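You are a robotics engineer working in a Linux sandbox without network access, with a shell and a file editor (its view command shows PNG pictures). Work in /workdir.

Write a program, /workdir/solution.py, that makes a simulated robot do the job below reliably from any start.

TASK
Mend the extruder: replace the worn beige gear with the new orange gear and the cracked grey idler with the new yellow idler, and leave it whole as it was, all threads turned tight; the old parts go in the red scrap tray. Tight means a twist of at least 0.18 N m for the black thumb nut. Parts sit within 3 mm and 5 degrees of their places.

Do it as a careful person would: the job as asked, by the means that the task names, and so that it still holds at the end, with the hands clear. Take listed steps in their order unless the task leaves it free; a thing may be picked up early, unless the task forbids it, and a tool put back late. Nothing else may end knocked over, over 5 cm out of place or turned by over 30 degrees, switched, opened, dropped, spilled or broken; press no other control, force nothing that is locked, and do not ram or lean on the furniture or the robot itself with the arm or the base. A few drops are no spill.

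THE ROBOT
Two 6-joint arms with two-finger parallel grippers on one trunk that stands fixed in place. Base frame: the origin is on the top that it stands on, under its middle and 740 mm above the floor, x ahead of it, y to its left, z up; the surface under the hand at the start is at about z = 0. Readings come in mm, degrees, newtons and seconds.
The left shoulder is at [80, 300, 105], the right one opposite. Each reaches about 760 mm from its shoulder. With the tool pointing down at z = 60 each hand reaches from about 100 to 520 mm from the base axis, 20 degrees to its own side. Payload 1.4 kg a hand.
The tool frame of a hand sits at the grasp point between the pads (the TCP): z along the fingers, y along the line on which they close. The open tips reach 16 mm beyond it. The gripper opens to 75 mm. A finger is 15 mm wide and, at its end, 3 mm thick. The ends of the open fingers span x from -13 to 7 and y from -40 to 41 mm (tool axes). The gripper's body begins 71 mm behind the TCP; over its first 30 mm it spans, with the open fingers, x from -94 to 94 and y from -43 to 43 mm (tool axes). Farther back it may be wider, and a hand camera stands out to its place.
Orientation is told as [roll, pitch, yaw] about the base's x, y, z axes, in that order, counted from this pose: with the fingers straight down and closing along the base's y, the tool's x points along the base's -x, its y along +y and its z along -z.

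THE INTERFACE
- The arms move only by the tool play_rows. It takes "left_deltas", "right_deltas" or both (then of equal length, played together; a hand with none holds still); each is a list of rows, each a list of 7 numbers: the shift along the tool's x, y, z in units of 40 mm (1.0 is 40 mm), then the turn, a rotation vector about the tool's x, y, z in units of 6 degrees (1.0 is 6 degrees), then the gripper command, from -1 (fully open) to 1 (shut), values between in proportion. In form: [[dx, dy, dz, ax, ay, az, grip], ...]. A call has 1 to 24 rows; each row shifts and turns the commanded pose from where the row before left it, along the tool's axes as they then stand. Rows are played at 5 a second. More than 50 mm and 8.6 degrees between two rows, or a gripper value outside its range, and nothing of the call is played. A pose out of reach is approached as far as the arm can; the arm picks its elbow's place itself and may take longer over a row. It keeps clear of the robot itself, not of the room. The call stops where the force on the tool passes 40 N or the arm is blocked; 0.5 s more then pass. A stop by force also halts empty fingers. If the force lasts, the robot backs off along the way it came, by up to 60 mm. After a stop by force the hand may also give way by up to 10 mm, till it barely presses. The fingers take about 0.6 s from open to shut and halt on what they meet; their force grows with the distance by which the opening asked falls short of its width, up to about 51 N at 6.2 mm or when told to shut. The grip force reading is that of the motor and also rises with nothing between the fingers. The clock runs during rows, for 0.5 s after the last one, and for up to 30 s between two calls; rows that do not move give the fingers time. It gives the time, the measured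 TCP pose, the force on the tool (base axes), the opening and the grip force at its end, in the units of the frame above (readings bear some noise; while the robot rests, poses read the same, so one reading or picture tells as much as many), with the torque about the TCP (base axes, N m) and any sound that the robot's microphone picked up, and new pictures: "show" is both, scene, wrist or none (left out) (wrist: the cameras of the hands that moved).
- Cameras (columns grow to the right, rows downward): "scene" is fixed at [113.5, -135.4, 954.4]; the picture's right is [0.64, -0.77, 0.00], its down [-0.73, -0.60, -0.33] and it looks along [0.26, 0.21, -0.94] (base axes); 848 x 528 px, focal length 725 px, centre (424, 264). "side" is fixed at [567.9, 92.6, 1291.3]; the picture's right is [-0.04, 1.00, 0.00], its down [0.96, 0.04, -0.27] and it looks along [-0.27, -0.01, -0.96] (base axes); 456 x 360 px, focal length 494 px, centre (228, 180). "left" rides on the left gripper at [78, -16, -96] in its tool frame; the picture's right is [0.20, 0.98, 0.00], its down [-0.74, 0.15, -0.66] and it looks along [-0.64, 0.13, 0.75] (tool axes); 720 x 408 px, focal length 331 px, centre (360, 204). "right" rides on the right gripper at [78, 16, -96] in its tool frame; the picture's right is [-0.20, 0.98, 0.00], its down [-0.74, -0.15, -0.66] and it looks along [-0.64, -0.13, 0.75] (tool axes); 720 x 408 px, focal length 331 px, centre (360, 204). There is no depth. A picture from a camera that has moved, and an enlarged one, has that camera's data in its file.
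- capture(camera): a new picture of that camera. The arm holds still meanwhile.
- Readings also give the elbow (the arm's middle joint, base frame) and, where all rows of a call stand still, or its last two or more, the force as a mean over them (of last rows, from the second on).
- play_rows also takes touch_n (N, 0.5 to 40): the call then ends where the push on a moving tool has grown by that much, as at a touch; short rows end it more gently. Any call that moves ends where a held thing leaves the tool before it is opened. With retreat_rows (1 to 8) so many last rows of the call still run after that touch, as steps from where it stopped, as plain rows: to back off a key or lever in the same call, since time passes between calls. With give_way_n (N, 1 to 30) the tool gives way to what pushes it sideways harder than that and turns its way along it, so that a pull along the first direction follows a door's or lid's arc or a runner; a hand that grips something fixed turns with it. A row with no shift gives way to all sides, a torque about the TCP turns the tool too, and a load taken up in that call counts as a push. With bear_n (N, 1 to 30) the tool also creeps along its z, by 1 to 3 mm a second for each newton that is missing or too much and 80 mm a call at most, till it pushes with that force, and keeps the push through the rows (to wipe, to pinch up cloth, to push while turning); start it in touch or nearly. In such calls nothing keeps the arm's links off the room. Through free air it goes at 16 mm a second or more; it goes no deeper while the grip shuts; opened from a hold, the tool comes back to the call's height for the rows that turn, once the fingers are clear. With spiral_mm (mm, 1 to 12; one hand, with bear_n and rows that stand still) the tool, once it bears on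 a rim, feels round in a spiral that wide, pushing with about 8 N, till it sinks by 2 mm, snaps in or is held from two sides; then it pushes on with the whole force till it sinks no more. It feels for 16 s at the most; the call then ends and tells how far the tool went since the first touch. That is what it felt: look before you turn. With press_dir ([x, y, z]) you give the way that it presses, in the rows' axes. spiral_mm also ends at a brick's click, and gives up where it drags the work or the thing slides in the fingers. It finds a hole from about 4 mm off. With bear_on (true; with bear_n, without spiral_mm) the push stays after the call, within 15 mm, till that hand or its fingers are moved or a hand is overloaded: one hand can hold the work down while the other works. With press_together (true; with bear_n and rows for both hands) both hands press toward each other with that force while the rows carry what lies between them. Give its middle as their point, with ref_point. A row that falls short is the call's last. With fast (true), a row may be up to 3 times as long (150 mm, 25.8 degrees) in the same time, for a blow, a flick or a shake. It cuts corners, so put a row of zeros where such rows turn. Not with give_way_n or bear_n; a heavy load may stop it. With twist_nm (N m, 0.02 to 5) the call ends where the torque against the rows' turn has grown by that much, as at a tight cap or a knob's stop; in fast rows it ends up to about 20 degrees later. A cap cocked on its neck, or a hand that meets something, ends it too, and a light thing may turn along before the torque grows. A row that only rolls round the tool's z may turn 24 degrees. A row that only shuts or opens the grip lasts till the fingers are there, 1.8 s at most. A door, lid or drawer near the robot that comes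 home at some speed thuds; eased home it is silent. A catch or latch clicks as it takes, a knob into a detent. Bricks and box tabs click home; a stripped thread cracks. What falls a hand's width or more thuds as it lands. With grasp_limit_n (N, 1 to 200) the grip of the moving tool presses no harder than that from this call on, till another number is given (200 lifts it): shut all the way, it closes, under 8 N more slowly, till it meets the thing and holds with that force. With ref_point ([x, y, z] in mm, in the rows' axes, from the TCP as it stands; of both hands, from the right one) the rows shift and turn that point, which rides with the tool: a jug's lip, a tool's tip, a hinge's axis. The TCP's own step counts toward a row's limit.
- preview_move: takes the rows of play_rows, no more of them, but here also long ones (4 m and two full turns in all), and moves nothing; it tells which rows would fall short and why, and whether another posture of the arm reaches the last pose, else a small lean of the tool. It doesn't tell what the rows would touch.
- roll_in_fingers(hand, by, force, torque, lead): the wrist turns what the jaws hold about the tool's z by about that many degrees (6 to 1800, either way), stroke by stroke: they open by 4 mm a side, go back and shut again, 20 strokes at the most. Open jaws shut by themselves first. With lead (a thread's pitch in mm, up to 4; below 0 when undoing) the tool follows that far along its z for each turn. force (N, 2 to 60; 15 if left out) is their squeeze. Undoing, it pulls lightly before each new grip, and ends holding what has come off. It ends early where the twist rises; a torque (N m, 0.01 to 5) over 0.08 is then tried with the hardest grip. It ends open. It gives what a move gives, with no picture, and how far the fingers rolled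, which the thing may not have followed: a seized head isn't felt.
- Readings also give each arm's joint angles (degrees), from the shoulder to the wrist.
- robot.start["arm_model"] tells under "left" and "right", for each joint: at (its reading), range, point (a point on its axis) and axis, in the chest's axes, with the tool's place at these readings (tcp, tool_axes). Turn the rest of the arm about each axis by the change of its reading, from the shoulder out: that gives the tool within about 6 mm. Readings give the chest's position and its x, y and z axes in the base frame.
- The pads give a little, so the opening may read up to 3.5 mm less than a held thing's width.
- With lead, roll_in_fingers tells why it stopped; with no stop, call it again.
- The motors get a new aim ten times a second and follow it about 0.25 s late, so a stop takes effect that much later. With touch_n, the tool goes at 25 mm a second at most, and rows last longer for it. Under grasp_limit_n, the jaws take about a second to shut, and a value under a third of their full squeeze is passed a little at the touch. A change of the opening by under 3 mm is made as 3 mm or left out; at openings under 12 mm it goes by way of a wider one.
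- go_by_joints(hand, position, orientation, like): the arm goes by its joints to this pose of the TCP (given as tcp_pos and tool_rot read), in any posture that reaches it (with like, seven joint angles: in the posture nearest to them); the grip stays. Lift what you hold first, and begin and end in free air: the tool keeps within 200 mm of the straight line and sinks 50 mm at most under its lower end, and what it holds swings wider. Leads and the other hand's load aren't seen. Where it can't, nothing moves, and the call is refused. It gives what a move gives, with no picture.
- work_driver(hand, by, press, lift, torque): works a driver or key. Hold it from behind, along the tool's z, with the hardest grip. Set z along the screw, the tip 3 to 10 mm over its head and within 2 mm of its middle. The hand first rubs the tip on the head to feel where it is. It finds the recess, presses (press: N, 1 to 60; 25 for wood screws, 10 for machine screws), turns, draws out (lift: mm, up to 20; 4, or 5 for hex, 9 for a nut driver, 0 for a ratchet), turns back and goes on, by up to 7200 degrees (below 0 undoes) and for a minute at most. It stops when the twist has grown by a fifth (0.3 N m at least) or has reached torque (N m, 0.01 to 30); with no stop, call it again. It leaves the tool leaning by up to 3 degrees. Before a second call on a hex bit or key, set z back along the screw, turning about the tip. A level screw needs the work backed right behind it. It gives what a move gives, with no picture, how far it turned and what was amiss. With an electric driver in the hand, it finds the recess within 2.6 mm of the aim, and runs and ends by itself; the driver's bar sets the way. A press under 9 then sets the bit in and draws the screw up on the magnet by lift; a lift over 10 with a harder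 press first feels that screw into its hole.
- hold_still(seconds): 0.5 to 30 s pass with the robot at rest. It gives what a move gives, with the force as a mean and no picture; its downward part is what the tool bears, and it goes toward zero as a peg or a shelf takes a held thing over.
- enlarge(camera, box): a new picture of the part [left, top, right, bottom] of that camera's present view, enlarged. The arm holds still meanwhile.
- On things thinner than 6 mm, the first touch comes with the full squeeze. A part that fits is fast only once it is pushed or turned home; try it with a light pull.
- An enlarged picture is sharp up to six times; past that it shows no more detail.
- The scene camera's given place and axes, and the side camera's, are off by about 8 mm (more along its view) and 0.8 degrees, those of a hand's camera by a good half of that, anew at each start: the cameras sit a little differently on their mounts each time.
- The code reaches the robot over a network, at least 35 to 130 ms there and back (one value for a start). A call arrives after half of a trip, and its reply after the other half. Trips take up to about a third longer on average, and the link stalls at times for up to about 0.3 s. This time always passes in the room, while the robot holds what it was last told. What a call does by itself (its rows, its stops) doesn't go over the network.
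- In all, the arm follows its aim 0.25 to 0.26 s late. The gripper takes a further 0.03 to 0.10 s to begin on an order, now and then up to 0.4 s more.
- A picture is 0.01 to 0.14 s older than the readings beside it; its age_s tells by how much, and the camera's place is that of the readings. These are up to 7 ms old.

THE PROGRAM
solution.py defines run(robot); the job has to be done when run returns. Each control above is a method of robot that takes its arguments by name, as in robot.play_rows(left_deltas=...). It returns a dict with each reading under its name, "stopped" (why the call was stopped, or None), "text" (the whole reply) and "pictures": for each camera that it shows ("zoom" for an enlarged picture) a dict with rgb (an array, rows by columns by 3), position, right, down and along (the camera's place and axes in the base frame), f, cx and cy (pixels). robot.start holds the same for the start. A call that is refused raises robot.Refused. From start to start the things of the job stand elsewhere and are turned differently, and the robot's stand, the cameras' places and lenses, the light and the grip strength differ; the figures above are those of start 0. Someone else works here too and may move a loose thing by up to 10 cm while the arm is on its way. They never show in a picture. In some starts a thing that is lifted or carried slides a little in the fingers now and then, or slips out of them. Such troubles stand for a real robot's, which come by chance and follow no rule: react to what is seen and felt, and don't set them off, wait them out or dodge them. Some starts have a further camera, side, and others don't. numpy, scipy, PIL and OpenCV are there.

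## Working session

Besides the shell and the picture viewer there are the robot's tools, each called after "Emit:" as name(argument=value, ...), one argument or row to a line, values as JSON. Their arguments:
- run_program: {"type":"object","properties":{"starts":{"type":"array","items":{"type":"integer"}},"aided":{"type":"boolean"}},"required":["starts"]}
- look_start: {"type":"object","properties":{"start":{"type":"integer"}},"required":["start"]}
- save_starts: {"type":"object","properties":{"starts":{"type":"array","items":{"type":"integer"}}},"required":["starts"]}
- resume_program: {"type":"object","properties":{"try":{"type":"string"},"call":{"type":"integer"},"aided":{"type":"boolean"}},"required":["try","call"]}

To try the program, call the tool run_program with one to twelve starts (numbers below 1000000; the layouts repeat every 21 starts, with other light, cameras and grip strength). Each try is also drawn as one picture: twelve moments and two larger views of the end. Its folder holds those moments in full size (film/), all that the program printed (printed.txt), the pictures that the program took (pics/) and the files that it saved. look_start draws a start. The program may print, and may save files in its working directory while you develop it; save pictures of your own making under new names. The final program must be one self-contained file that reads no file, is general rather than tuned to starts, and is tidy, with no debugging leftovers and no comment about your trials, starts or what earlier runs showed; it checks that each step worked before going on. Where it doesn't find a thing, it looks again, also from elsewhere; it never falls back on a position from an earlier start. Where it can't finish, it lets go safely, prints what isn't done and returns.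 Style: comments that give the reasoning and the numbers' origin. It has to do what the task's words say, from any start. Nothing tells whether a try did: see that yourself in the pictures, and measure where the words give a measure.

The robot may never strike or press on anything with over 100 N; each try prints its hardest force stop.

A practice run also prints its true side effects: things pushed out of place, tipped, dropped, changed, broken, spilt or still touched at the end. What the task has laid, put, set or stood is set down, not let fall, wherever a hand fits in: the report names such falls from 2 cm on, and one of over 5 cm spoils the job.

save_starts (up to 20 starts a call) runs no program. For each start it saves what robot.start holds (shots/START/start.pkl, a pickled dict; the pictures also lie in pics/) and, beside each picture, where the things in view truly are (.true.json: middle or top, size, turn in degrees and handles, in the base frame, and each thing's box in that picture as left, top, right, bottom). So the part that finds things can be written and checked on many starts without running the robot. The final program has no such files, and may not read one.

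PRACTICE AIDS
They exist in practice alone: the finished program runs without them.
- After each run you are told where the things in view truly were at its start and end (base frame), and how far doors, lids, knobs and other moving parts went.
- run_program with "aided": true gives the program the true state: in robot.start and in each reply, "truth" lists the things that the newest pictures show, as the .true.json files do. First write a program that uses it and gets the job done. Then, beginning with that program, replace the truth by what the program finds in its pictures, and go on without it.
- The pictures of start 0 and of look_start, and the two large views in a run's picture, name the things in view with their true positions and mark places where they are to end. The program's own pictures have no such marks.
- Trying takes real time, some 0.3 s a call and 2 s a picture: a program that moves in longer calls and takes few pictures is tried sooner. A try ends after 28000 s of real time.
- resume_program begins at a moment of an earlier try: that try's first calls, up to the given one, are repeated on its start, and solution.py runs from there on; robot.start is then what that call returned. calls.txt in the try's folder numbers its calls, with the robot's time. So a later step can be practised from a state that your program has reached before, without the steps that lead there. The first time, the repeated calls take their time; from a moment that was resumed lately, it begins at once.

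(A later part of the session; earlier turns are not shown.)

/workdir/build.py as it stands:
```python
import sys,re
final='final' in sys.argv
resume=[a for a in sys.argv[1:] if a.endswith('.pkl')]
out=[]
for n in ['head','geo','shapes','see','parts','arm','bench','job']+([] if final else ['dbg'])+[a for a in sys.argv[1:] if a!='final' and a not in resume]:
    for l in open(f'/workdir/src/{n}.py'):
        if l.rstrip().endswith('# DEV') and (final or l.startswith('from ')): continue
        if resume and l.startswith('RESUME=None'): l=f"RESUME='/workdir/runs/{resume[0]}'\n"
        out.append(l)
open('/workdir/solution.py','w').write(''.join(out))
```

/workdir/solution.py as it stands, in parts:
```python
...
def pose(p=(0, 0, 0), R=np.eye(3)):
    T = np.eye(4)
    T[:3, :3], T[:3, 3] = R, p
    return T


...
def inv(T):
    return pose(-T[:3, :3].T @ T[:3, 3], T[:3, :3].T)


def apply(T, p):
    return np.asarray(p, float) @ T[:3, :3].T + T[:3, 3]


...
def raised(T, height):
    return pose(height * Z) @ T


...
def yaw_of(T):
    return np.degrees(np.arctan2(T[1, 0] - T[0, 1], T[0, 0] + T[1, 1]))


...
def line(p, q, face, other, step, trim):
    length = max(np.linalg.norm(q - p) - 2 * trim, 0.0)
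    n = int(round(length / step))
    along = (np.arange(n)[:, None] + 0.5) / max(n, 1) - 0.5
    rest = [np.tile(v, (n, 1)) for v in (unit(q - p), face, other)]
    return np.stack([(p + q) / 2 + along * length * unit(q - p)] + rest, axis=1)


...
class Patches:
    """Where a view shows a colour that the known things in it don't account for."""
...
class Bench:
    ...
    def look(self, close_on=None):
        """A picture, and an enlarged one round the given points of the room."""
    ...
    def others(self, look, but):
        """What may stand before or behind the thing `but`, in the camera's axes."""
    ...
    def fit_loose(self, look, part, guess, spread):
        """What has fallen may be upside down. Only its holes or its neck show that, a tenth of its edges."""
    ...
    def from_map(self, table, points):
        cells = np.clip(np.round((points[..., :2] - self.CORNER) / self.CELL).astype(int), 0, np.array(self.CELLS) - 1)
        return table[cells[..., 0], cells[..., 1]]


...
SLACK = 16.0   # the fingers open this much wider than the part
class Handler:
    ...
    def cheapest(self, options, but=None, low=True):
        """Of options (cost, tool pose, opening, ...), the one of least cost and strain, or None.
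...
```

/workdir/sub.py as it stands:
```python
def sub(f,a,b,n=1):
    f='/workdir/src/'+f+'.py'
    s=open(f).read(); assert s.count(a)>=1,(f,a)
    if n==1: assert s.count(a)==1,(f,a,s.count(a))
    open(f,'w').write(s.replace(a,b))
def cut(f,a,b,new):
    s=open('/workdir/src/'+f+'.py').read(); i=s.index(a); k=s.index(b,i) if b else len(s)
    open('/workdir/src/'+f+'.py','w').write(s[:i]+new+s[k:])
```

```bash
cd /workdir && sed -n 351,710p src/job.py; cat src/dbg.py
```

```text
    @staticmethod
    def ways_to_lie(part, in_hand, width):
        """Poses on the table's origin in which a part held like this can be let go with the hand clear of the table:
        (the tilt at which it comes to rest, the cost of its toppling and the tool's leaning, pose, hand)."""
        for tilt, (rest, (least, most)) in product(np.arange(-175, 181, 5), part.rests.items()):
            lying = pose(R=rotvec(tilt * in_hand[1, :3])) @ pose(-part.shape.middle)
            lean = 180 - tilt_of(lying @ inv(in_hand))
            # On edge, the idler and the cover stand on their long straight side.
            steady = part.is_round or not 45 < abs(tilt) < 135 or lying[2, 1] < -0.5
            if least <= abs(tilt) <= most and steady and lean < 75:
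                lying = raised(lying, -apply(lying, part.shape.points)[:, 2].min())
                hand = apply(lying @ inv(in_hand), whole_hand(round(width + SLACK)).points)
                if hand[:, 2].min() > -3:
                    yield rest, abs(abs(tilt) - rest) / 4 + lean / 8, lying, hand

    def free_spot(self):
        """The tool's pose for laying the held part on bare mat, as near upright and as it will be seated as may be."""
        arm, bench, part = self.arm, self.bench, self.bench.held
        room = bench.room
        for other in bench.parts:
            if other.pose is not None:
                away = (bench.cells - apply(other.pose, other.shape.middle))[..., :2]
                room = np.minimum(room, np.linalg.norm(away, axis=-1) - other.radius)
        spots = bench.cells[::3, ::3][room[::3, ::3] > 10]
        spots = spots[np.linalg.norm(spots, axis=1) > 135]   # nearer the mast the hand can't come from all sides
        # Best are spots near the extruder and at the arm's middle reach.
        out = np.linalg.norm(spots - arm.chain.base, axis=1)
        costs = np.linalg.norm(spots - bench.extruder[:3, 3], axis=1) / 100 + np.interp(out, (150, 230, 280, 460), (6, 0.5, 0, 3))
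        # The wrist must also reach the grasp that does for the seat, as that is how it will be taken up.
        later = min(part.grasps, key=lambda g: self.seat_for(part, inv(g[0]), g[1]) is None)[0]
        options = []
        ways = [(rest / 2 + cost, *way) for rest, cost, *way in self.ways_to_lie(part, bench.in_hand, arm.opening)]
        for (cost, lying, hand), yaw in product(sorted(ways, key=lambda way: way[0])[:5], range(-180, 180, 20)):
            # The part needs room, also to topple, and so does what there is of the hand under 25 mm.
            points, turn = apply(lying, part.shape.points[::5]), spin(yaw_of(bench.extruder) + yaw)
            outline = np.r_[points, points - np.outer(points[:, 2], lying[:3, 2]), hand[hand[:, 2] < 25][::3]]
            spare = bench.from_map(room, spots[:, None] + apply(turn, outline)).min(axis=1)
            T = turn @ lying @ inv(bench.in_hand)
            wrist = 0 if part.is_round else np.abs(arm.chain.wrist(turn @ lying @ later, spots))
            totals = costs + cost + abs(yaw) / 180 + np.maximum(30 - spare, 0) / 6 + np.clip(wrist - 95, 0, 40) / 3
            for at in part.overturned:   # another place or turn may give the hand the room to right it
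                totals += 4 * (abs(yaw_of(turn @ lying @ inv(at))) < 50) + 4 * (np.linalg.norm(spots - at[:3, 3], axis=1) < 80)
            options += [(total, pose(spot) @ T, round(arm.opening + SLACK))
                        for spot, total in zip(spots[spare > 6], totals[spare > 6])]
        choice = self.cheapest(options, part)
        if choice is None:
            raise Trouble(f'there is no room to lay the {part.name} down')
        say('aside', part.name, choice[0], (choice[1] @ bench.in_hand)[:3, 3], yaw_of(choice[1] @ bench.in_hand), 'tilt', tilt_of(choice[1] @ bench.in_hand), 'tool', 180 - tilt_of(choice[1]), len(options))  # DEV
        return choice[1]

    def lay_aside(self):
        arm, bench = self.arm, self.bench
        for _ in range(3):
            T = self.free_spot()
            arm.travel(raised(T, max(arm.TRAVEL_HEIGHT - T[2, 3], 125)))
            look = bench.look()
            if bench.is_bare(look, apply(T @ bench.in_hand, bench.held.shape.points)):
                break
            say('  not bare')  # DEV
            bench.draw_map([look])   # something was put there meanwhile
        if tilt_of(T @ bench.in_hand) > 80:
            bench.held.overturned.append(T @ bench.in_hand)
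        self.set_down(T)

    def scrap(self):
        """Into the tray: the idler at its far end, the gear at its near end."""
        arm, bench, part = self.arm, self.bench, self.bench.held
        self.find(bench.tray)
        tray = levelled(bench.tray.pose)
        tray[2, 3] = 0
        bench.tray.pose = tray = tray @ spin(180 * (tray[:3, 0] @ (tray[:3, 3] - arm.chain.base) < 0))
        things = [(TRAY_WALLS, tray)] + [(p.shape, p.pose) for p in bench.parts if p.pose is not None]
        ways = sorted(self.ways_to_lie(part, bench.in_hand, arm.opening), key=lambda way: way[1])[:3]
        options = []
        for (_, cost, lying, _), x, y, yaw in product(ways, range(-48, 49, 8), (-8, 0, 8), range(-180, 180, 30)):
            at = tray @ pose((x, y, TRAY_FLOOR)) @ spin(yaw) @ lying
            gap = min(shape.distance(apply(inv(its) @ at, part.shape.points[::4])).min() for shape, its in things)
            cost += abs(x - (-44 if part.is_round else 26)) / 5 + abs(yaw) / 120 + max(10 - gap, 0) / 2
            options.append((cost, at @ inv(bench.in_hand), round(arm.opening + SLACK)))
        choice = self.cheapest(options, part)
        if choice is None:
            raise Trouble(f'the {part.name} can not be brought into the tray')
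        self.set_down(choice[1])
        fit = bench.fit(bench.look(apply(part.pose, part.shape.points)), part, part.pose, [3, 3, 3, 2, 2, 3])
        if fit.quality > 0.3:
            part.pose = fit.pose
        self.find(bench.tray)   # it may have been moved meanwhile
        say('  scrapped', fit.quality, apply(inv(bench.tray.pose) @ part.pose, part.shape.middle))  # DEV

    # --- fitting a part

    def line_up(self, seat, height):
        """Hovers with the held part over its seat till the camera shows them in line. Gives the tool's pose when seated."""
        arm, bench = self.arm, self.bench
        T = bench.extruder @ seat @ inv(bench.in_hand)
        arm.travel(raised(T, height))
        for slack in (1.5, 0.6, 0.6, 0.6, 0.9):
            arm.settle_within(raised(T, height), slack)
            look = self.look_at_held()
            extruder = bench.see_extruder(look, (2, 2, 2, 0.6, 0.6, 0.6)) if self.check_hold(look) else None
            if extruder is None:
                raise Trouble(f'the {bench.held.name} can not be lined up with its seat')
            T = extruder @ seat @ inv(bench.in_hand)
            if arm.is_at(raised(T, height), 0.8):
                break
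        return T

    def push_down(self, T, height, end):
        """Lowers the tool from that height over T till it is held up by about 8 N. Gives the height left."""
        arm = self.arm
        while True:
            step = np.clip(height - end + 9, 4, 8)
            arm.shift(-step * Z, 2)
            height -= step
            left = arm.tool[2, 3] - T[2, 3]
            say('  push', height, left, nudge_between(T, arm.tool), arm.reply['left_force'])  # DEV
            if left - height > 9 or height < end - 12:
                return left, left - height

    def put_on(self, seat):
        """Brings the held part down over the stud or the pins."""
        arm, part, end = self.arm, self.bench.held, self.bench.held.stands
        # A gear that stands on the pinion's teeth is tried a third of a tooth either way.
        for turn in (0, 0, 1, -1, 0, 1, -1):
            T = self.line_up(seat @ spin(turn * TOOTH / 3 if part.toothed else 0), part.entry + 6)
            left, pressed = self.push_down(T, part.entry + 6, end)
            if left < end + 2.5:
                arm.shift((pressed - 3) * Z)
                return
            arm.shift((pressed + part.entry + 8 - left) * Z, 3)
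        raise Trouble(f'the {part.name} does not go on')

    def install(self, seat):
        bench, part = self.bench, self.bench.held
        self.put_on(seat)
        self.let_go()
        bench.stack.append(part)
        extruder, found = self.inspect(part)
        if found is None or (found - extruder @ part.seat)[2, 3] > part.stands + 2:
            part.astray = True
            raise Trouble(f'the {part.name} is not down on its seat')


# ------------------------------------------------------------------------------------------------
# The job
# ------------------------------------------------------------------------------------------------

class Job(Handler):
    STROKE = 220.0     # the wrist can turn through 236 degrees
    NUT_TIPS = 93.0    # the fingertips then hold 8 mm of the nut's rim and pass 5 mm over the cover
    TIGHT = 0.5        # N m as read. The wrist's friction is about 0.1 of it, which leaves twice the 0.18 asked for

    def __init__(self, robot):
        super().__init__(robot)
        self.stocked = self.tight = False

    # --- the nut

    def tips(self):
        return apply(inv(self.bench.extruder) @ self.arm.tool, 16 * Z)[2]

    def nut_height(self, wrist):
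        """Goes over the stud and sees how high the nut stands over its seat."""
        arm, bench = self.arm, self.bench
        T = self.over_stud(self.NUT_TIPS + HOVER, wrist)
        if np.abs(nudge_between(T, arm.tool)).max() > 20:
            arm.travel(T)
        arm.set_opening(44)
        arm.settle_within(T, 2.5)
        extruder, found = self.inspect(bench.nut)
        if found is None:
            bench.stack.remove(bench.nut)
            raise Trouble('the thumb nut is not on the stud')
        return (found - extruder @ bench.nut.seat)[2, 3]

    def grip_nut(self, height, wrist):
        """Takes the nut from 12 mm higher up, where the hand can turn freely."""
        arm = self.arm
        arm.renew_aim()
        tips = self.NUT_TIPS + 0.7 * max(height, 0)
        arm.settle(self.over_stud(tips + 12, wrist), onward=-12 * Z)
        if self.tips() < self.NUT_TIPS - 2:
            arm.shift(6 * Z, 2)
        say('  at nut', height, nudge_between(self.over_stud(tips, wrist), arm.tool))  # DEV
        arm.set_opening(0)
        if not 21 < arm.opening < 28:
            raise Trouble('the fingers did not close on the thumb nut')
        return tips

    def unscrew(self):
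        """Stroke by stroke, each with a pull of about 8 N to feel whether the nut has come off."""
        arm, half = self.arm, self.STROKE / 2
        self.tight = False
        height = self.nut_height(-half)
        while height < THREAD + 3:
            tips = self.grip_nut(height, -half)
            arm.roll(self.STROKE)
            height += PITCH * self.STROKE / 360
            before = self.tips()
            arm.play([arm.reach(self.over_stud(tips + h, half)) for h in (2, 5, 8, 12)])
            say('  pull', height, before, self.tips(), arm.reply['left_force'], arm.opening)  # DEV
            if self.tips() - before > 1.8:
                arm.shift(6 * Z, 2)
                if self.tips() - before > 6:
                    return self.lift(self.bench.nut, grasp(0, 3, -90))
            arm.set_opening(44)
            arm.roll(-self.STROKE, 22)
        raise Trouble('the thumb nut does not come off')

    def screw_down(self):
        """Stroke by stroke till the twist rises, then on in steps of 3 degrees, each worth 0.05 N m."""
        arm, half = self.arm, self.STROKE / 2
        height = self.nut_height(half)
        for _ in range(int((max(height, 0) + 2) / PITCH * 360 / self.STROKE) + 1):
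            self.grip_nut(height, half)
            if height > 3:
                arm.shift(-5 * Z)   # a light push, so that the thread takes
            start = arm.aim[5]
            if arm.roll(-self.STROKE, 10, twist_nm=0.2):
                # The pads rock over the nut's ridges, so the twist may dip for some steps.
                for _ in range(min(15, int((arm.aim[5] - arm.chain.low[5] - 4) / 3))):
                    arm.roll(-3, 1.5)
                    say('  wind', arm.q[5], arm.reply['left_ft_torque'][2], self.tips(), arm.opening)  # DEV
                    if arm.reply['left_ft_torque'][2] > self.TIGHT:
                        return self.check_tight()
            turned = start - arm.aim[5]
            height -= PITCH * turned / 360
            arm.set_opening(44)
            arm.play([arm.reach(self.over_stud(self.NUT_TIPS + 12, half - turned))])
            arm.roll(turned, 22)
        raise Trouble('the thumb nut does not get tight')

    def check_tight(self):
        """The twist counts if the fingers had the nut alone and it is down on the cover."""
        arm = self.arm
        on_nut = 21 < arm.opening < 28 and self.tips() > self.NUT_TIPS - 4
        arm.roll(3)   # takes the wind-up out of the wrist
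        arm.set_opening(44)
        arm.shift(HOVER * Z)
        height = self.nut_height(np.clip(arm.aim[5], -100, 100))
        if height > 2:
            self.bench.nut.astray = True
            raise Trouble('the thumb nut has jammed on the thread')
        self.tight = on_nut

    # --- what comes next

    def in_tray(self, part):
        tray = self.bench.tray.pose
        if tray is None or part.pose is None:
            return False
        return (np.abs(apply(inv(tray) @ part.pose, part.shape.middle)) < [70, 36, 35]).all()

    def left_to_do(self):
        bench = self.bench
        jobs = [f'the {part.name} is not in the scrap tray' for part in bench.old if not self.in_tray(part)]
        jobs += [f'the {part.name} is not fitted' for k, part in enumerate(bench.whole)
                 if bench.stack[:k + 1] != bench.whole[:k + 1] or part.astray]
        return jobs + ['the thumb nut is not tight'] * (not self.tight)

    def step(self):
        """Does the one thing that comes next as matters stand."""
        bench = self.bench
        stack, held = bench.stack, bench.held
        in_order = stack == bench.whole[:len(stack)] and not any(part.astray for part in stack)
        wanted = bench.whole[len(stack)] if in_order and len(stack) < len(bench.whole) else None
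        if not self.stocked:
            self.take_stock()
            self.stocked = True
        elif held in bench.old:
            self.scrap()
        elif held and held is wanted and (seat := self.seat_for(held, bench.in_hand, self.arm.opening)) is not None:
            self.install(seat)
        elif held:
            self.lay_aside()
        elif bench.fallen:
            self.trace_fallen(bench.fallen.pop())
        elif not in_order:
            top = stack[-1]
            self.unscrew() if top is bench.nut else self.take(top)
            top.astray = False
        elif wanted:
            self.take(wanted)
        elif not self.tight:
            self.screw_down()
        else:
            self.take(next(part for part in bench.old if not self.in_tray(part)))

    def trace_fallen(self, part):
        """A part that has slipped out may have dropped onto its seat. Anywhere else it is taken up at once."""
        bench = self.bench
        if part.pose is not None and np.linalg.norm((part.pose - bench.extruder @ part.seat)[:2, 3]) < 15:
            self.look_from(self.over_stud(115, -60))
            extruder, found = self.inspect(part)
            if found is not None:
                bench.stack.append(part)
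                bench.fallen.clear()
                part.pose, part.astray = None, (found - extruder @ part.seat)[2, 3] > part.stands + 2
                return
        self.take(part)

    def recover(self):
        """After trouble: the hand goes up, open unless it holds a part."""
        arm, bench = self.arm, self.bench
        if bench.held and not arm.holding:
            part, bench.held = bench.held, None
            part.pose, part.tumbled = levelled(arm.tool @ bench.in_hand), True
            part.pose[2, 3] = 0
            bench.fallen = [part] * 3
        if not arm.holding and arm.grip > 0.9:
            arm.set_opening(arm.opening + SLACK)
        arm.rise()

    def attempt(self, *actions):
        """Tells whether the actions went through. A picture that can't be worked out is trouble like any other."""
        try:
            for action in actions:
                action()
            return True
        except (Trouble, self.robot.Refused, ArithmeticError, ValueError) as trouble:
            print('Trouble:', trouble)
            say('TROUBLE', trouble, '' if isinstance(trouble, Trouble) else __import__('traceback').format_exc())  # DEV
            return False

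    def mend(self):
        """Steps on till all is done, or till twelve troubles have come with no new state of things between them."""
        states, troubles, well = set(), 0, True
        for _ in range(120):   # the job as such takes 20 steps
            state = (*self.bench.stack, *self.left_to_do())
            if state not in states:
                states.add(state)
                troubles = 0
            if not self.left_to_do() or troubles >= 12:
                return
            well = self.attempt(self.step) if well else self.attempt(self.recover, self.step)
            troubles += not well
            checkpoint(self)  # DEV

    def retire(self):
        """Leaves the hand empty and clear of everything."""
        if self.bench.held:
            self.lay_aside()
        self.arm.swing(np.array([self.arm.aim[0], *SURVEYS[0]]))


def run(robot):
    job = Job(robot)
    job = restore(job)  # DEV
    job.mend()
    for _ in range(3):
        if job.attempt(job.recover, job.retire):
            break
    left = job.left_to_do()
    print('Not done: ' + '; '.join(left) if left else 'Done.')
import pickle, time
np.set_printoptions(suppress=True,precision=2,linewidth=200)
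_LOG=open('log.txt','w'); _N=[0]; QUIET=[False]
def _f(a): return f'{a:.2f}' if isinstance(a,(float,np.floating)) else str(a)
def say(*a):
    print(*map(_f,a),file=_LOG,flush=True)
def extra(reply):
    return ' | '.join(l for l in reply['text'].split('\n') if l and not l.startswith(('time','left_','right_','chest','left j','right j','truth','picture')))[:700]
def keep(bench,look):
    _N[0]+=1; look.n=_N[0]
    say('LOOK',look.n,'t',bench.arm.reply.get('time'),'tcp',bench.arm.tool[:3,3])
    pickle.dump(dict(views=[(v.rgb.astype(np.uint8),v.f,v.centre,v.mat) for v in look.views],q=look.q,opening=bench.arm.opening,camera=bench.camera(look),mount=bench.mount,
        extruder=bench.extruder,stack=[p.name for p in bench.stack],held=bench.held and bench.held.name,in_hand=bench.in_hand,poses={p.name:p.pose for p in bench.parts},error=bench.arm.error.copy()),open(f'look{look.n:03d}.pkl','wb'))
def shown(look,part,shape,fit,others):
    if QUIET[0]: return
    say('  fit',getattr(look,'n',0),part.name if part else 'extruder',f'q {fit.quality:.2f} n {fit.samples} match {fit.match:.2f} area {fit.area:.0f}',nudge_between(fit.guess,fit.pose,fit.pivot))
    best=look.__dict__.setdefault('best',{}); k=part.name if part else 'extruder'
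    if k not in best or fit.quality>best[k][0]: best[k]=(fit.quality,fit.pose)
    pickle.dump(best,open(f'fits{getattr(look,"n",0):03d}.pkl','wb'))
import os, copy
class Counted:
    def __init__(s,robot,n): s.r=robot; s.n=n; s.start=robot.start; s.Refused=robot.Refused
    def __getattr__(s,name):
        f=getattr(s.r,name)
        def g(**k):
            j=_JOB[0]
            if not j.arm.holding: _CARRIED[0]=0
            if name=='play_rows' and DROPS and j.arm.holding and j.bench.held.name==DROPS[0][0] and not j.arm.reply.get('dropped'):
                rows=k['left_deltas']; _CARRIED[0]+=len(rows)
                if _CARRIED[0]>=DROPS[0][1]:
                    rows=[list(r) for r in rows[:max(len(rows)-(_CARRIED[0]-DROPS[0][1])+2,1)]]
                    g_=1-2*min(j.arm.opening+10,75)/75
                    if len(DROPS[0])>2:
                        r=f(left_deltas=rows); s.n+=1; a=copy.copy(j.arm); a.note(r); a.take_aim(a.q); j.arm.holding=False
                        a.play([np.array([a.q[0],-15,110,80,90,0])]); a.play([np.array([0,-15,110,80,90,DROPS[0][2]]),np.array([0,-15,110,80,175,DROPS[0][2]]),np.array([0,10,130,40,175,DROPS[0][2]])])
                        j.arm.holding=True; rows=[[0]*6+[g_]]; back=a
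                    else: back=None
                    for r in rows[-3:]: r[6]=g_
                    f(left_deltas=rows+[[0]*6+[g_]]*2*(len(rows)<22)); r=f(left_deltas=[[0]*6+[1]]*3); s.n+=2
                    say('DROPPED',DROPS.pop(0),'tcp',j.arm.tool_at(np.array(r['left_joint angles'])[JOINTS])[:3,3]); _CARRIED[0]=0
                    if back:
                        j.arm.holding=back.holding=False; back.grip=1; back.play([np.array([0,-15,110,80,175,0]),np.array([0,-15,110,80,90,0])]); r=back.reply; j.arm.holding=True
                    r['stopped']='left the tool'; return r
            r=f(**k); s.n+=1
            for t in r.get('truth') or []:
                if any(w in t['name'] for w in ('gear','idler','cover','black thumb')) and t.get('tilt'): say('  truth',t['name'],t.get('centre'),t.get('yaw'),t.get('tilt'))
            return r
        return g
def checkpoint(job):
    n=job.robot.n; b=job.bench; a=job.arm
    names=lambda ps:[p.name for p in ps]
    d=dict(n=n,N=_N[0],job={k:v for k,v in job.__dict__.items() if isinstance(v,(int,float,bool,np.ndarray,tuple))},
           arm={k:v for k,v in a.__dict__.items() if k not in('robot','chain','reply')},reply={k:v for k,v in a.reply.items() if k!='pictures'},chain=a.chain.__dict__,
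           bench={k:v for k,v in b.__dict__.items() if isinstance(v,(np.ndarray,type(None),int,float)) and k not in('held','fallen')},fallen=names(b.fallen),
           stack=names(b.stack),held=b.held and b.held.name,parts={p.name:{k:v for k,v in p.__dict__.items() if k in('pose','astray','seat','tumbled','not_at','overturned')} for p in b.parts+[b.tray]})
    pickle.dump(d,open(f'ck{n}.pkl','wb')); say('CHECKPOINT call',n,'t',a.reply.get('time'),'stack',d['stack'],'held',d['held'],'real',time.time()-_T0)
_T0=time.time()
RESUME=None
DROPS=[]
RANDOM=0
_JOB=[None]; _CARRIED=[0]
def restore(job):
    robot=job.robot; n=0; _JOB[0]=job
    if RESUME:
        d=pickle.load(open(RESUME,'rb')); n=d['n']; _N[0]=d['N']; b=job.bench
        job.__dict__.update(d['job']); job.arm.__dict__.update(d['arm']); job.arm.reply=d['reply']; b.__dict__.update(d['bench'])
        by={p.name:p for p in b.parts+[b.tray]}
        for k,v in d['parts'].items(): by[k].__dict__.update(v)
        b.stack=[by[k] for k in d['stack']]; b.held=d['held'] and by[d['held']]; f=d.get('fallen') or []; b.fallen=[by[k] for k in ([f] if isinstance(f,str) else f)]
        if b.off_mat is None: b.off_mat=0*b.room; b.votes=1.0*(b.room>0); b.paper=b.leaflets<0
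    if RANDOM:
        rng=np.random.default_rng(int(abs(robot.start['left_tcp_pos'][0])*10+abs(robot.start['left_tcp_pos'][2])*1000)+RANDOM)
        order=['thumb nut','cover','old idler','old gear','new gear','new idler','cover','thumb nut']
        DROPS[:]=[(order[k],int(rng.integers(14,55))) for k in sorted(rng.choice(7,4,replace=False))]
        if RANDOM>=100: DROPS[:]=[(order[k],24,int(rng.integers(-100,100))) for k in (2,3,4,5,6)]
        say('PLAN',DROPS)
    job.robot=job.arm.robot=job.bench.robot=Counted(robot,n)
    return job
_run=run
def run(robot):
    if RESUME:
        class P:
            start=pickle.load(open(os.path.dirname(RESUME)+'/start.pkl','rb')); Refused=robot.Refused
            def __getattr__(s,k): return getattr(robot,k)
        r=P()
    else: r=robot
    pickle.dump(dict(r.start),open('start.pkl','wb'))
    _run(r)
```

```bash
cd /workdir && python3 build.py final && awk 'length>120 {print FILENAME": "FNR": "length": "$0}' solution.py; grep -nE 'say\(|QUIET|checkpoint|restore|keep\(|shown\(|DEV|pickle|open\(' solution.py; python3 -m pyflakes solution.py 2>&1 | head; wc -l solution.py; python3 --version
```

```text
solution.py: 432: 122:         """How well a pose (in the camera) covers what lies within the corners, and the pixels from its middle to that."""
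solution.py: 989: 125:         fits = [self.fit(look, part, extruder @ raised(part.seat, height), [0.5, 0.5, 2, 1, 1, 0.01 if part.is_round else 1])
solution.py: 1051: 129:         loose = [(other.shape, inv(camera) @ other.pose) for other in self.parts if other is not part and other.pose is not None]
solution.py: 1052: 121:         patches, size = Patches(view, colour, self.others(look, part) + loose), np.prod(np.ptp(shape.points, axis=0)[:2])
solution.py: 1058: 122:             if (0.15 < len(blob) * (depth / view.f) ** 2 / size < 3 and np.linalg.norm(middle - self.arm.chain.base) < 620
solution.py: 1060: 121:                     and (not part or self.from_map(self.off_mat, middle) < 120)):   # floor and walls may have any colour
solution.py: 1270: 125:                     fit = bench.fit_loose(bench.look(apply(fit.pose, part.shape.points)), part, fit.pose, [3, 3, 4, 5, 5, 3])
solution.py: 1303: 130:         choice = self.cheapest([(3 * cost, seat @ G, width + SLACK, G, width) for G, width, cost in part.grasps], part, low=False)
solution.py: 1319: 123:         """Options for grasping a loose part as it lies, with the tool tipped about the line on which the fingers close."""
solution.py: 1470: 130:         costs = np.linalg.norm(spots - bench.extruder[:3, 3], axis=1) / 100 + np.interp(out, (150, 230, 280, 460), (6, 0.5, 0, 3))
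solution.py: 1484: 127:                 totals += 4 * (abs(yaw_of(turn @ lying @ inv(at))) < 50) + 4 * (np.linalg.norm(spots - at[:3, 3], axis=1) < 80)
solution.py: 1532: 124:         """Hovers with the held part over its seat till the camera shows them in line. Gives the tool's pose when seated."""
python3.13: No module named pyflakes
1786 solution.py
Python 3.13.15
```

```bash
cd /workdir && cat > /tmp/e1.py <<'EOF'
import sys; sys.path.insert(0,'/workdir')
from sub import sub
sub('see','''"""How well a pose (in the camera) covers what lies within the corners, and the pixels from its middle to that."""''',
 '''"""How well a pose (in the camera) covers what lies within the corners, and its offset from that in px."""''')
sub('bench','''        fits = [self.fit(look, part, extruder @ raised(part.seat, height), [0.5, 0.5, 2, 1, 1, 0.01 if part.is_round else 1])
                for height in (0, 4, 8)]
''','''        spread = [0.5, 0.5, 2, 1, 1, 0.01 if part.is_round else 1]
        fits = [self.fit(look, part, extruder @ raised(part.seat, height), spread) for height in (0, 4, 8)]
''')
sub('bench','''        loose = [(other.shape, inv(camera) @ other.pose) for other in self.parts if other is not part and other.pose is not None]
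        patches, size = Patches(view, colour, self.others(look, part) + loose), np.prod(np.ptp(shape.points, axis=0)[:2])
''','''        loose = [(p.shape, inv(camera) @ p.pose) for p in self.parts if p is not part and p.pose is not None]
        patches = Patches(view, colour, self.others(look, part) + loose)
        size = np.prod(np.ptp(shape.points, axis=0)[:2])
''')
sub('bench','''            if (0.15 < len(blob) * (depth / view.f) ** 2 / size < 3 and np.linalg.norm(middle - self.arm.chain.base) < 620
                    and (not near or np.linalg.norm((middle - part.pose[:3, 3])[:2]) < 200)
                    and (not part or self.from_map(self.off_mat, middle) < 120)):   # floor and walls may have any colour
''','''            if (0.15 < len(blob) * (depth / view.f) ** 2 / size < 3
                    and np.linalg.norm(middle - self.arm.chain.base) < 620
                    and (not near or np.linalg.norm((middle - part.pose[:3, 3])[:2]) < 200)
                    and (not part or self.from_map(self.off_mat, middle) < 120)):   # the floor may have any colour
''')
sub('job','''                    fit = bench.fit_loose(bench.look(apply(fit.pose, part.shape.points)), part, fit.pose, [3, 3, 4, 5, 5, 3])
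''','''                    look = bench.look(apply(fit.pose, part.shape.points))
                    fit = bench.fit_loose(look, part, fit.pose, [3, 3, 4, 5, 5, 3])
''')
sub('job','''        choice = self.cheapest([(3 * cost, seat @ G, width + SLACK, G, width) for G, width, cost in part.grasps], part, low=False)
''','''        options = [(3 * cost, seat @ G, width + SLACK, G, width) for G, width, cost in part.grasps]
        choice = self.cheapest(options, part, low=False)
''')
sub('job','''"""Options for grasping a loose part as it lies, with the tool tipped about the line on which the fingers close."""''',
 '''"""Options for grasping a loose part as it lies, with the tool tipped about the fingers' closing line."""''')
sub('job','''        costs = np.linalg.norm(spots - bench.extruder[:3, 3], axis=1) / 100 + np.interp(out, (150, 230, 280, 460), (6, 0.5, 0, 3))
''','''        costs = np.linalg.norm(spots - bench.extruder[:3, 3], axis=1) / 100
        costs += np.interp(out, (150, 230, 280, 460), (6, 0.5, 0, 3))
''')
sub('job','''                totals += 4 * (abs(yaw_of(turn @ lying @ inv(at))) < 50) + 4 * (np.linalg.norm(spots - at[:3, 3], axis=1) < 80)
''','''                totals += 4 * (abs(yaw_of(turn @ lying @ inv(at))) < 50)
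                totals += 4 * (np.linalg.norm(spots - at[:3, 3], axis=1) < 80)
''')
sub('job','''"""Hovers with the held part over its seat till the camera shows them in line. Gives the tool's pose when seated."""''',
 '''"""Hovers over the seat till the camera shows the held part in line. Gives the tool's pose when seated."""''')
EOF
python3 /tmp/e1.py && python3 build.py final && awk 'length>120 {print FNR": "length}' solution.py; python3 - <<'EOF'
import ast,re,collections
src=open('/workdir/solution.py').read()
t=ast.parse(src)
names=collections.Counter(re.findall(r'[A-Za-z_]\w*',re.sub(r'#.*','',re.sub(r'""".*?"""','',src,flags=re.S))))
for n in ast.walk(t):
    if isinstance(n,(ast.FunctionDef,ast.ClassDef)) and names[n.name]<2: print('unused def',n.name)
    if isinstance(n,ast.FunctionDef):
        loads={x.id for x in ast.walk(n) if isinstance(x,ast.Name) and isinstance(x.ctx,ast.Load)}
        stores={x.id for x in ast.walk(n) if isinstance(x,ast.Name) and isinstance(x.ctx,ast.Store)}|{a.arg for a in n.args.args}
        for s in stores-loads-{'_','self'}: print('unused var',n.name,s)
for n in t.body:
    if isinstance(n,ast.Assign):
        for x in ast.walk(n.targets[0]):
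            if isinstance(x,ast.Name) and names[x.id]<2: print('unused const',x.id)
    if isinstance(n,(ast.Import,ast.ImportFrom)):
        for a in n.names:
            if names[a.asname or a.name]<2: print('unused import',a.name)
at=collections.Counter(x.attr for x in ast.walk(t) if isinstance(x,ast.Attribute) and isinstance(x.ctx,ast.Load))
for x in ast.walk(t):
    if isinstance(x,ast.Attribute) and isinstance(x.ctx,ast.Store) and not at[x.attr]: print('unused attr',x.attr)
EOF
```

```text
unused def run
```

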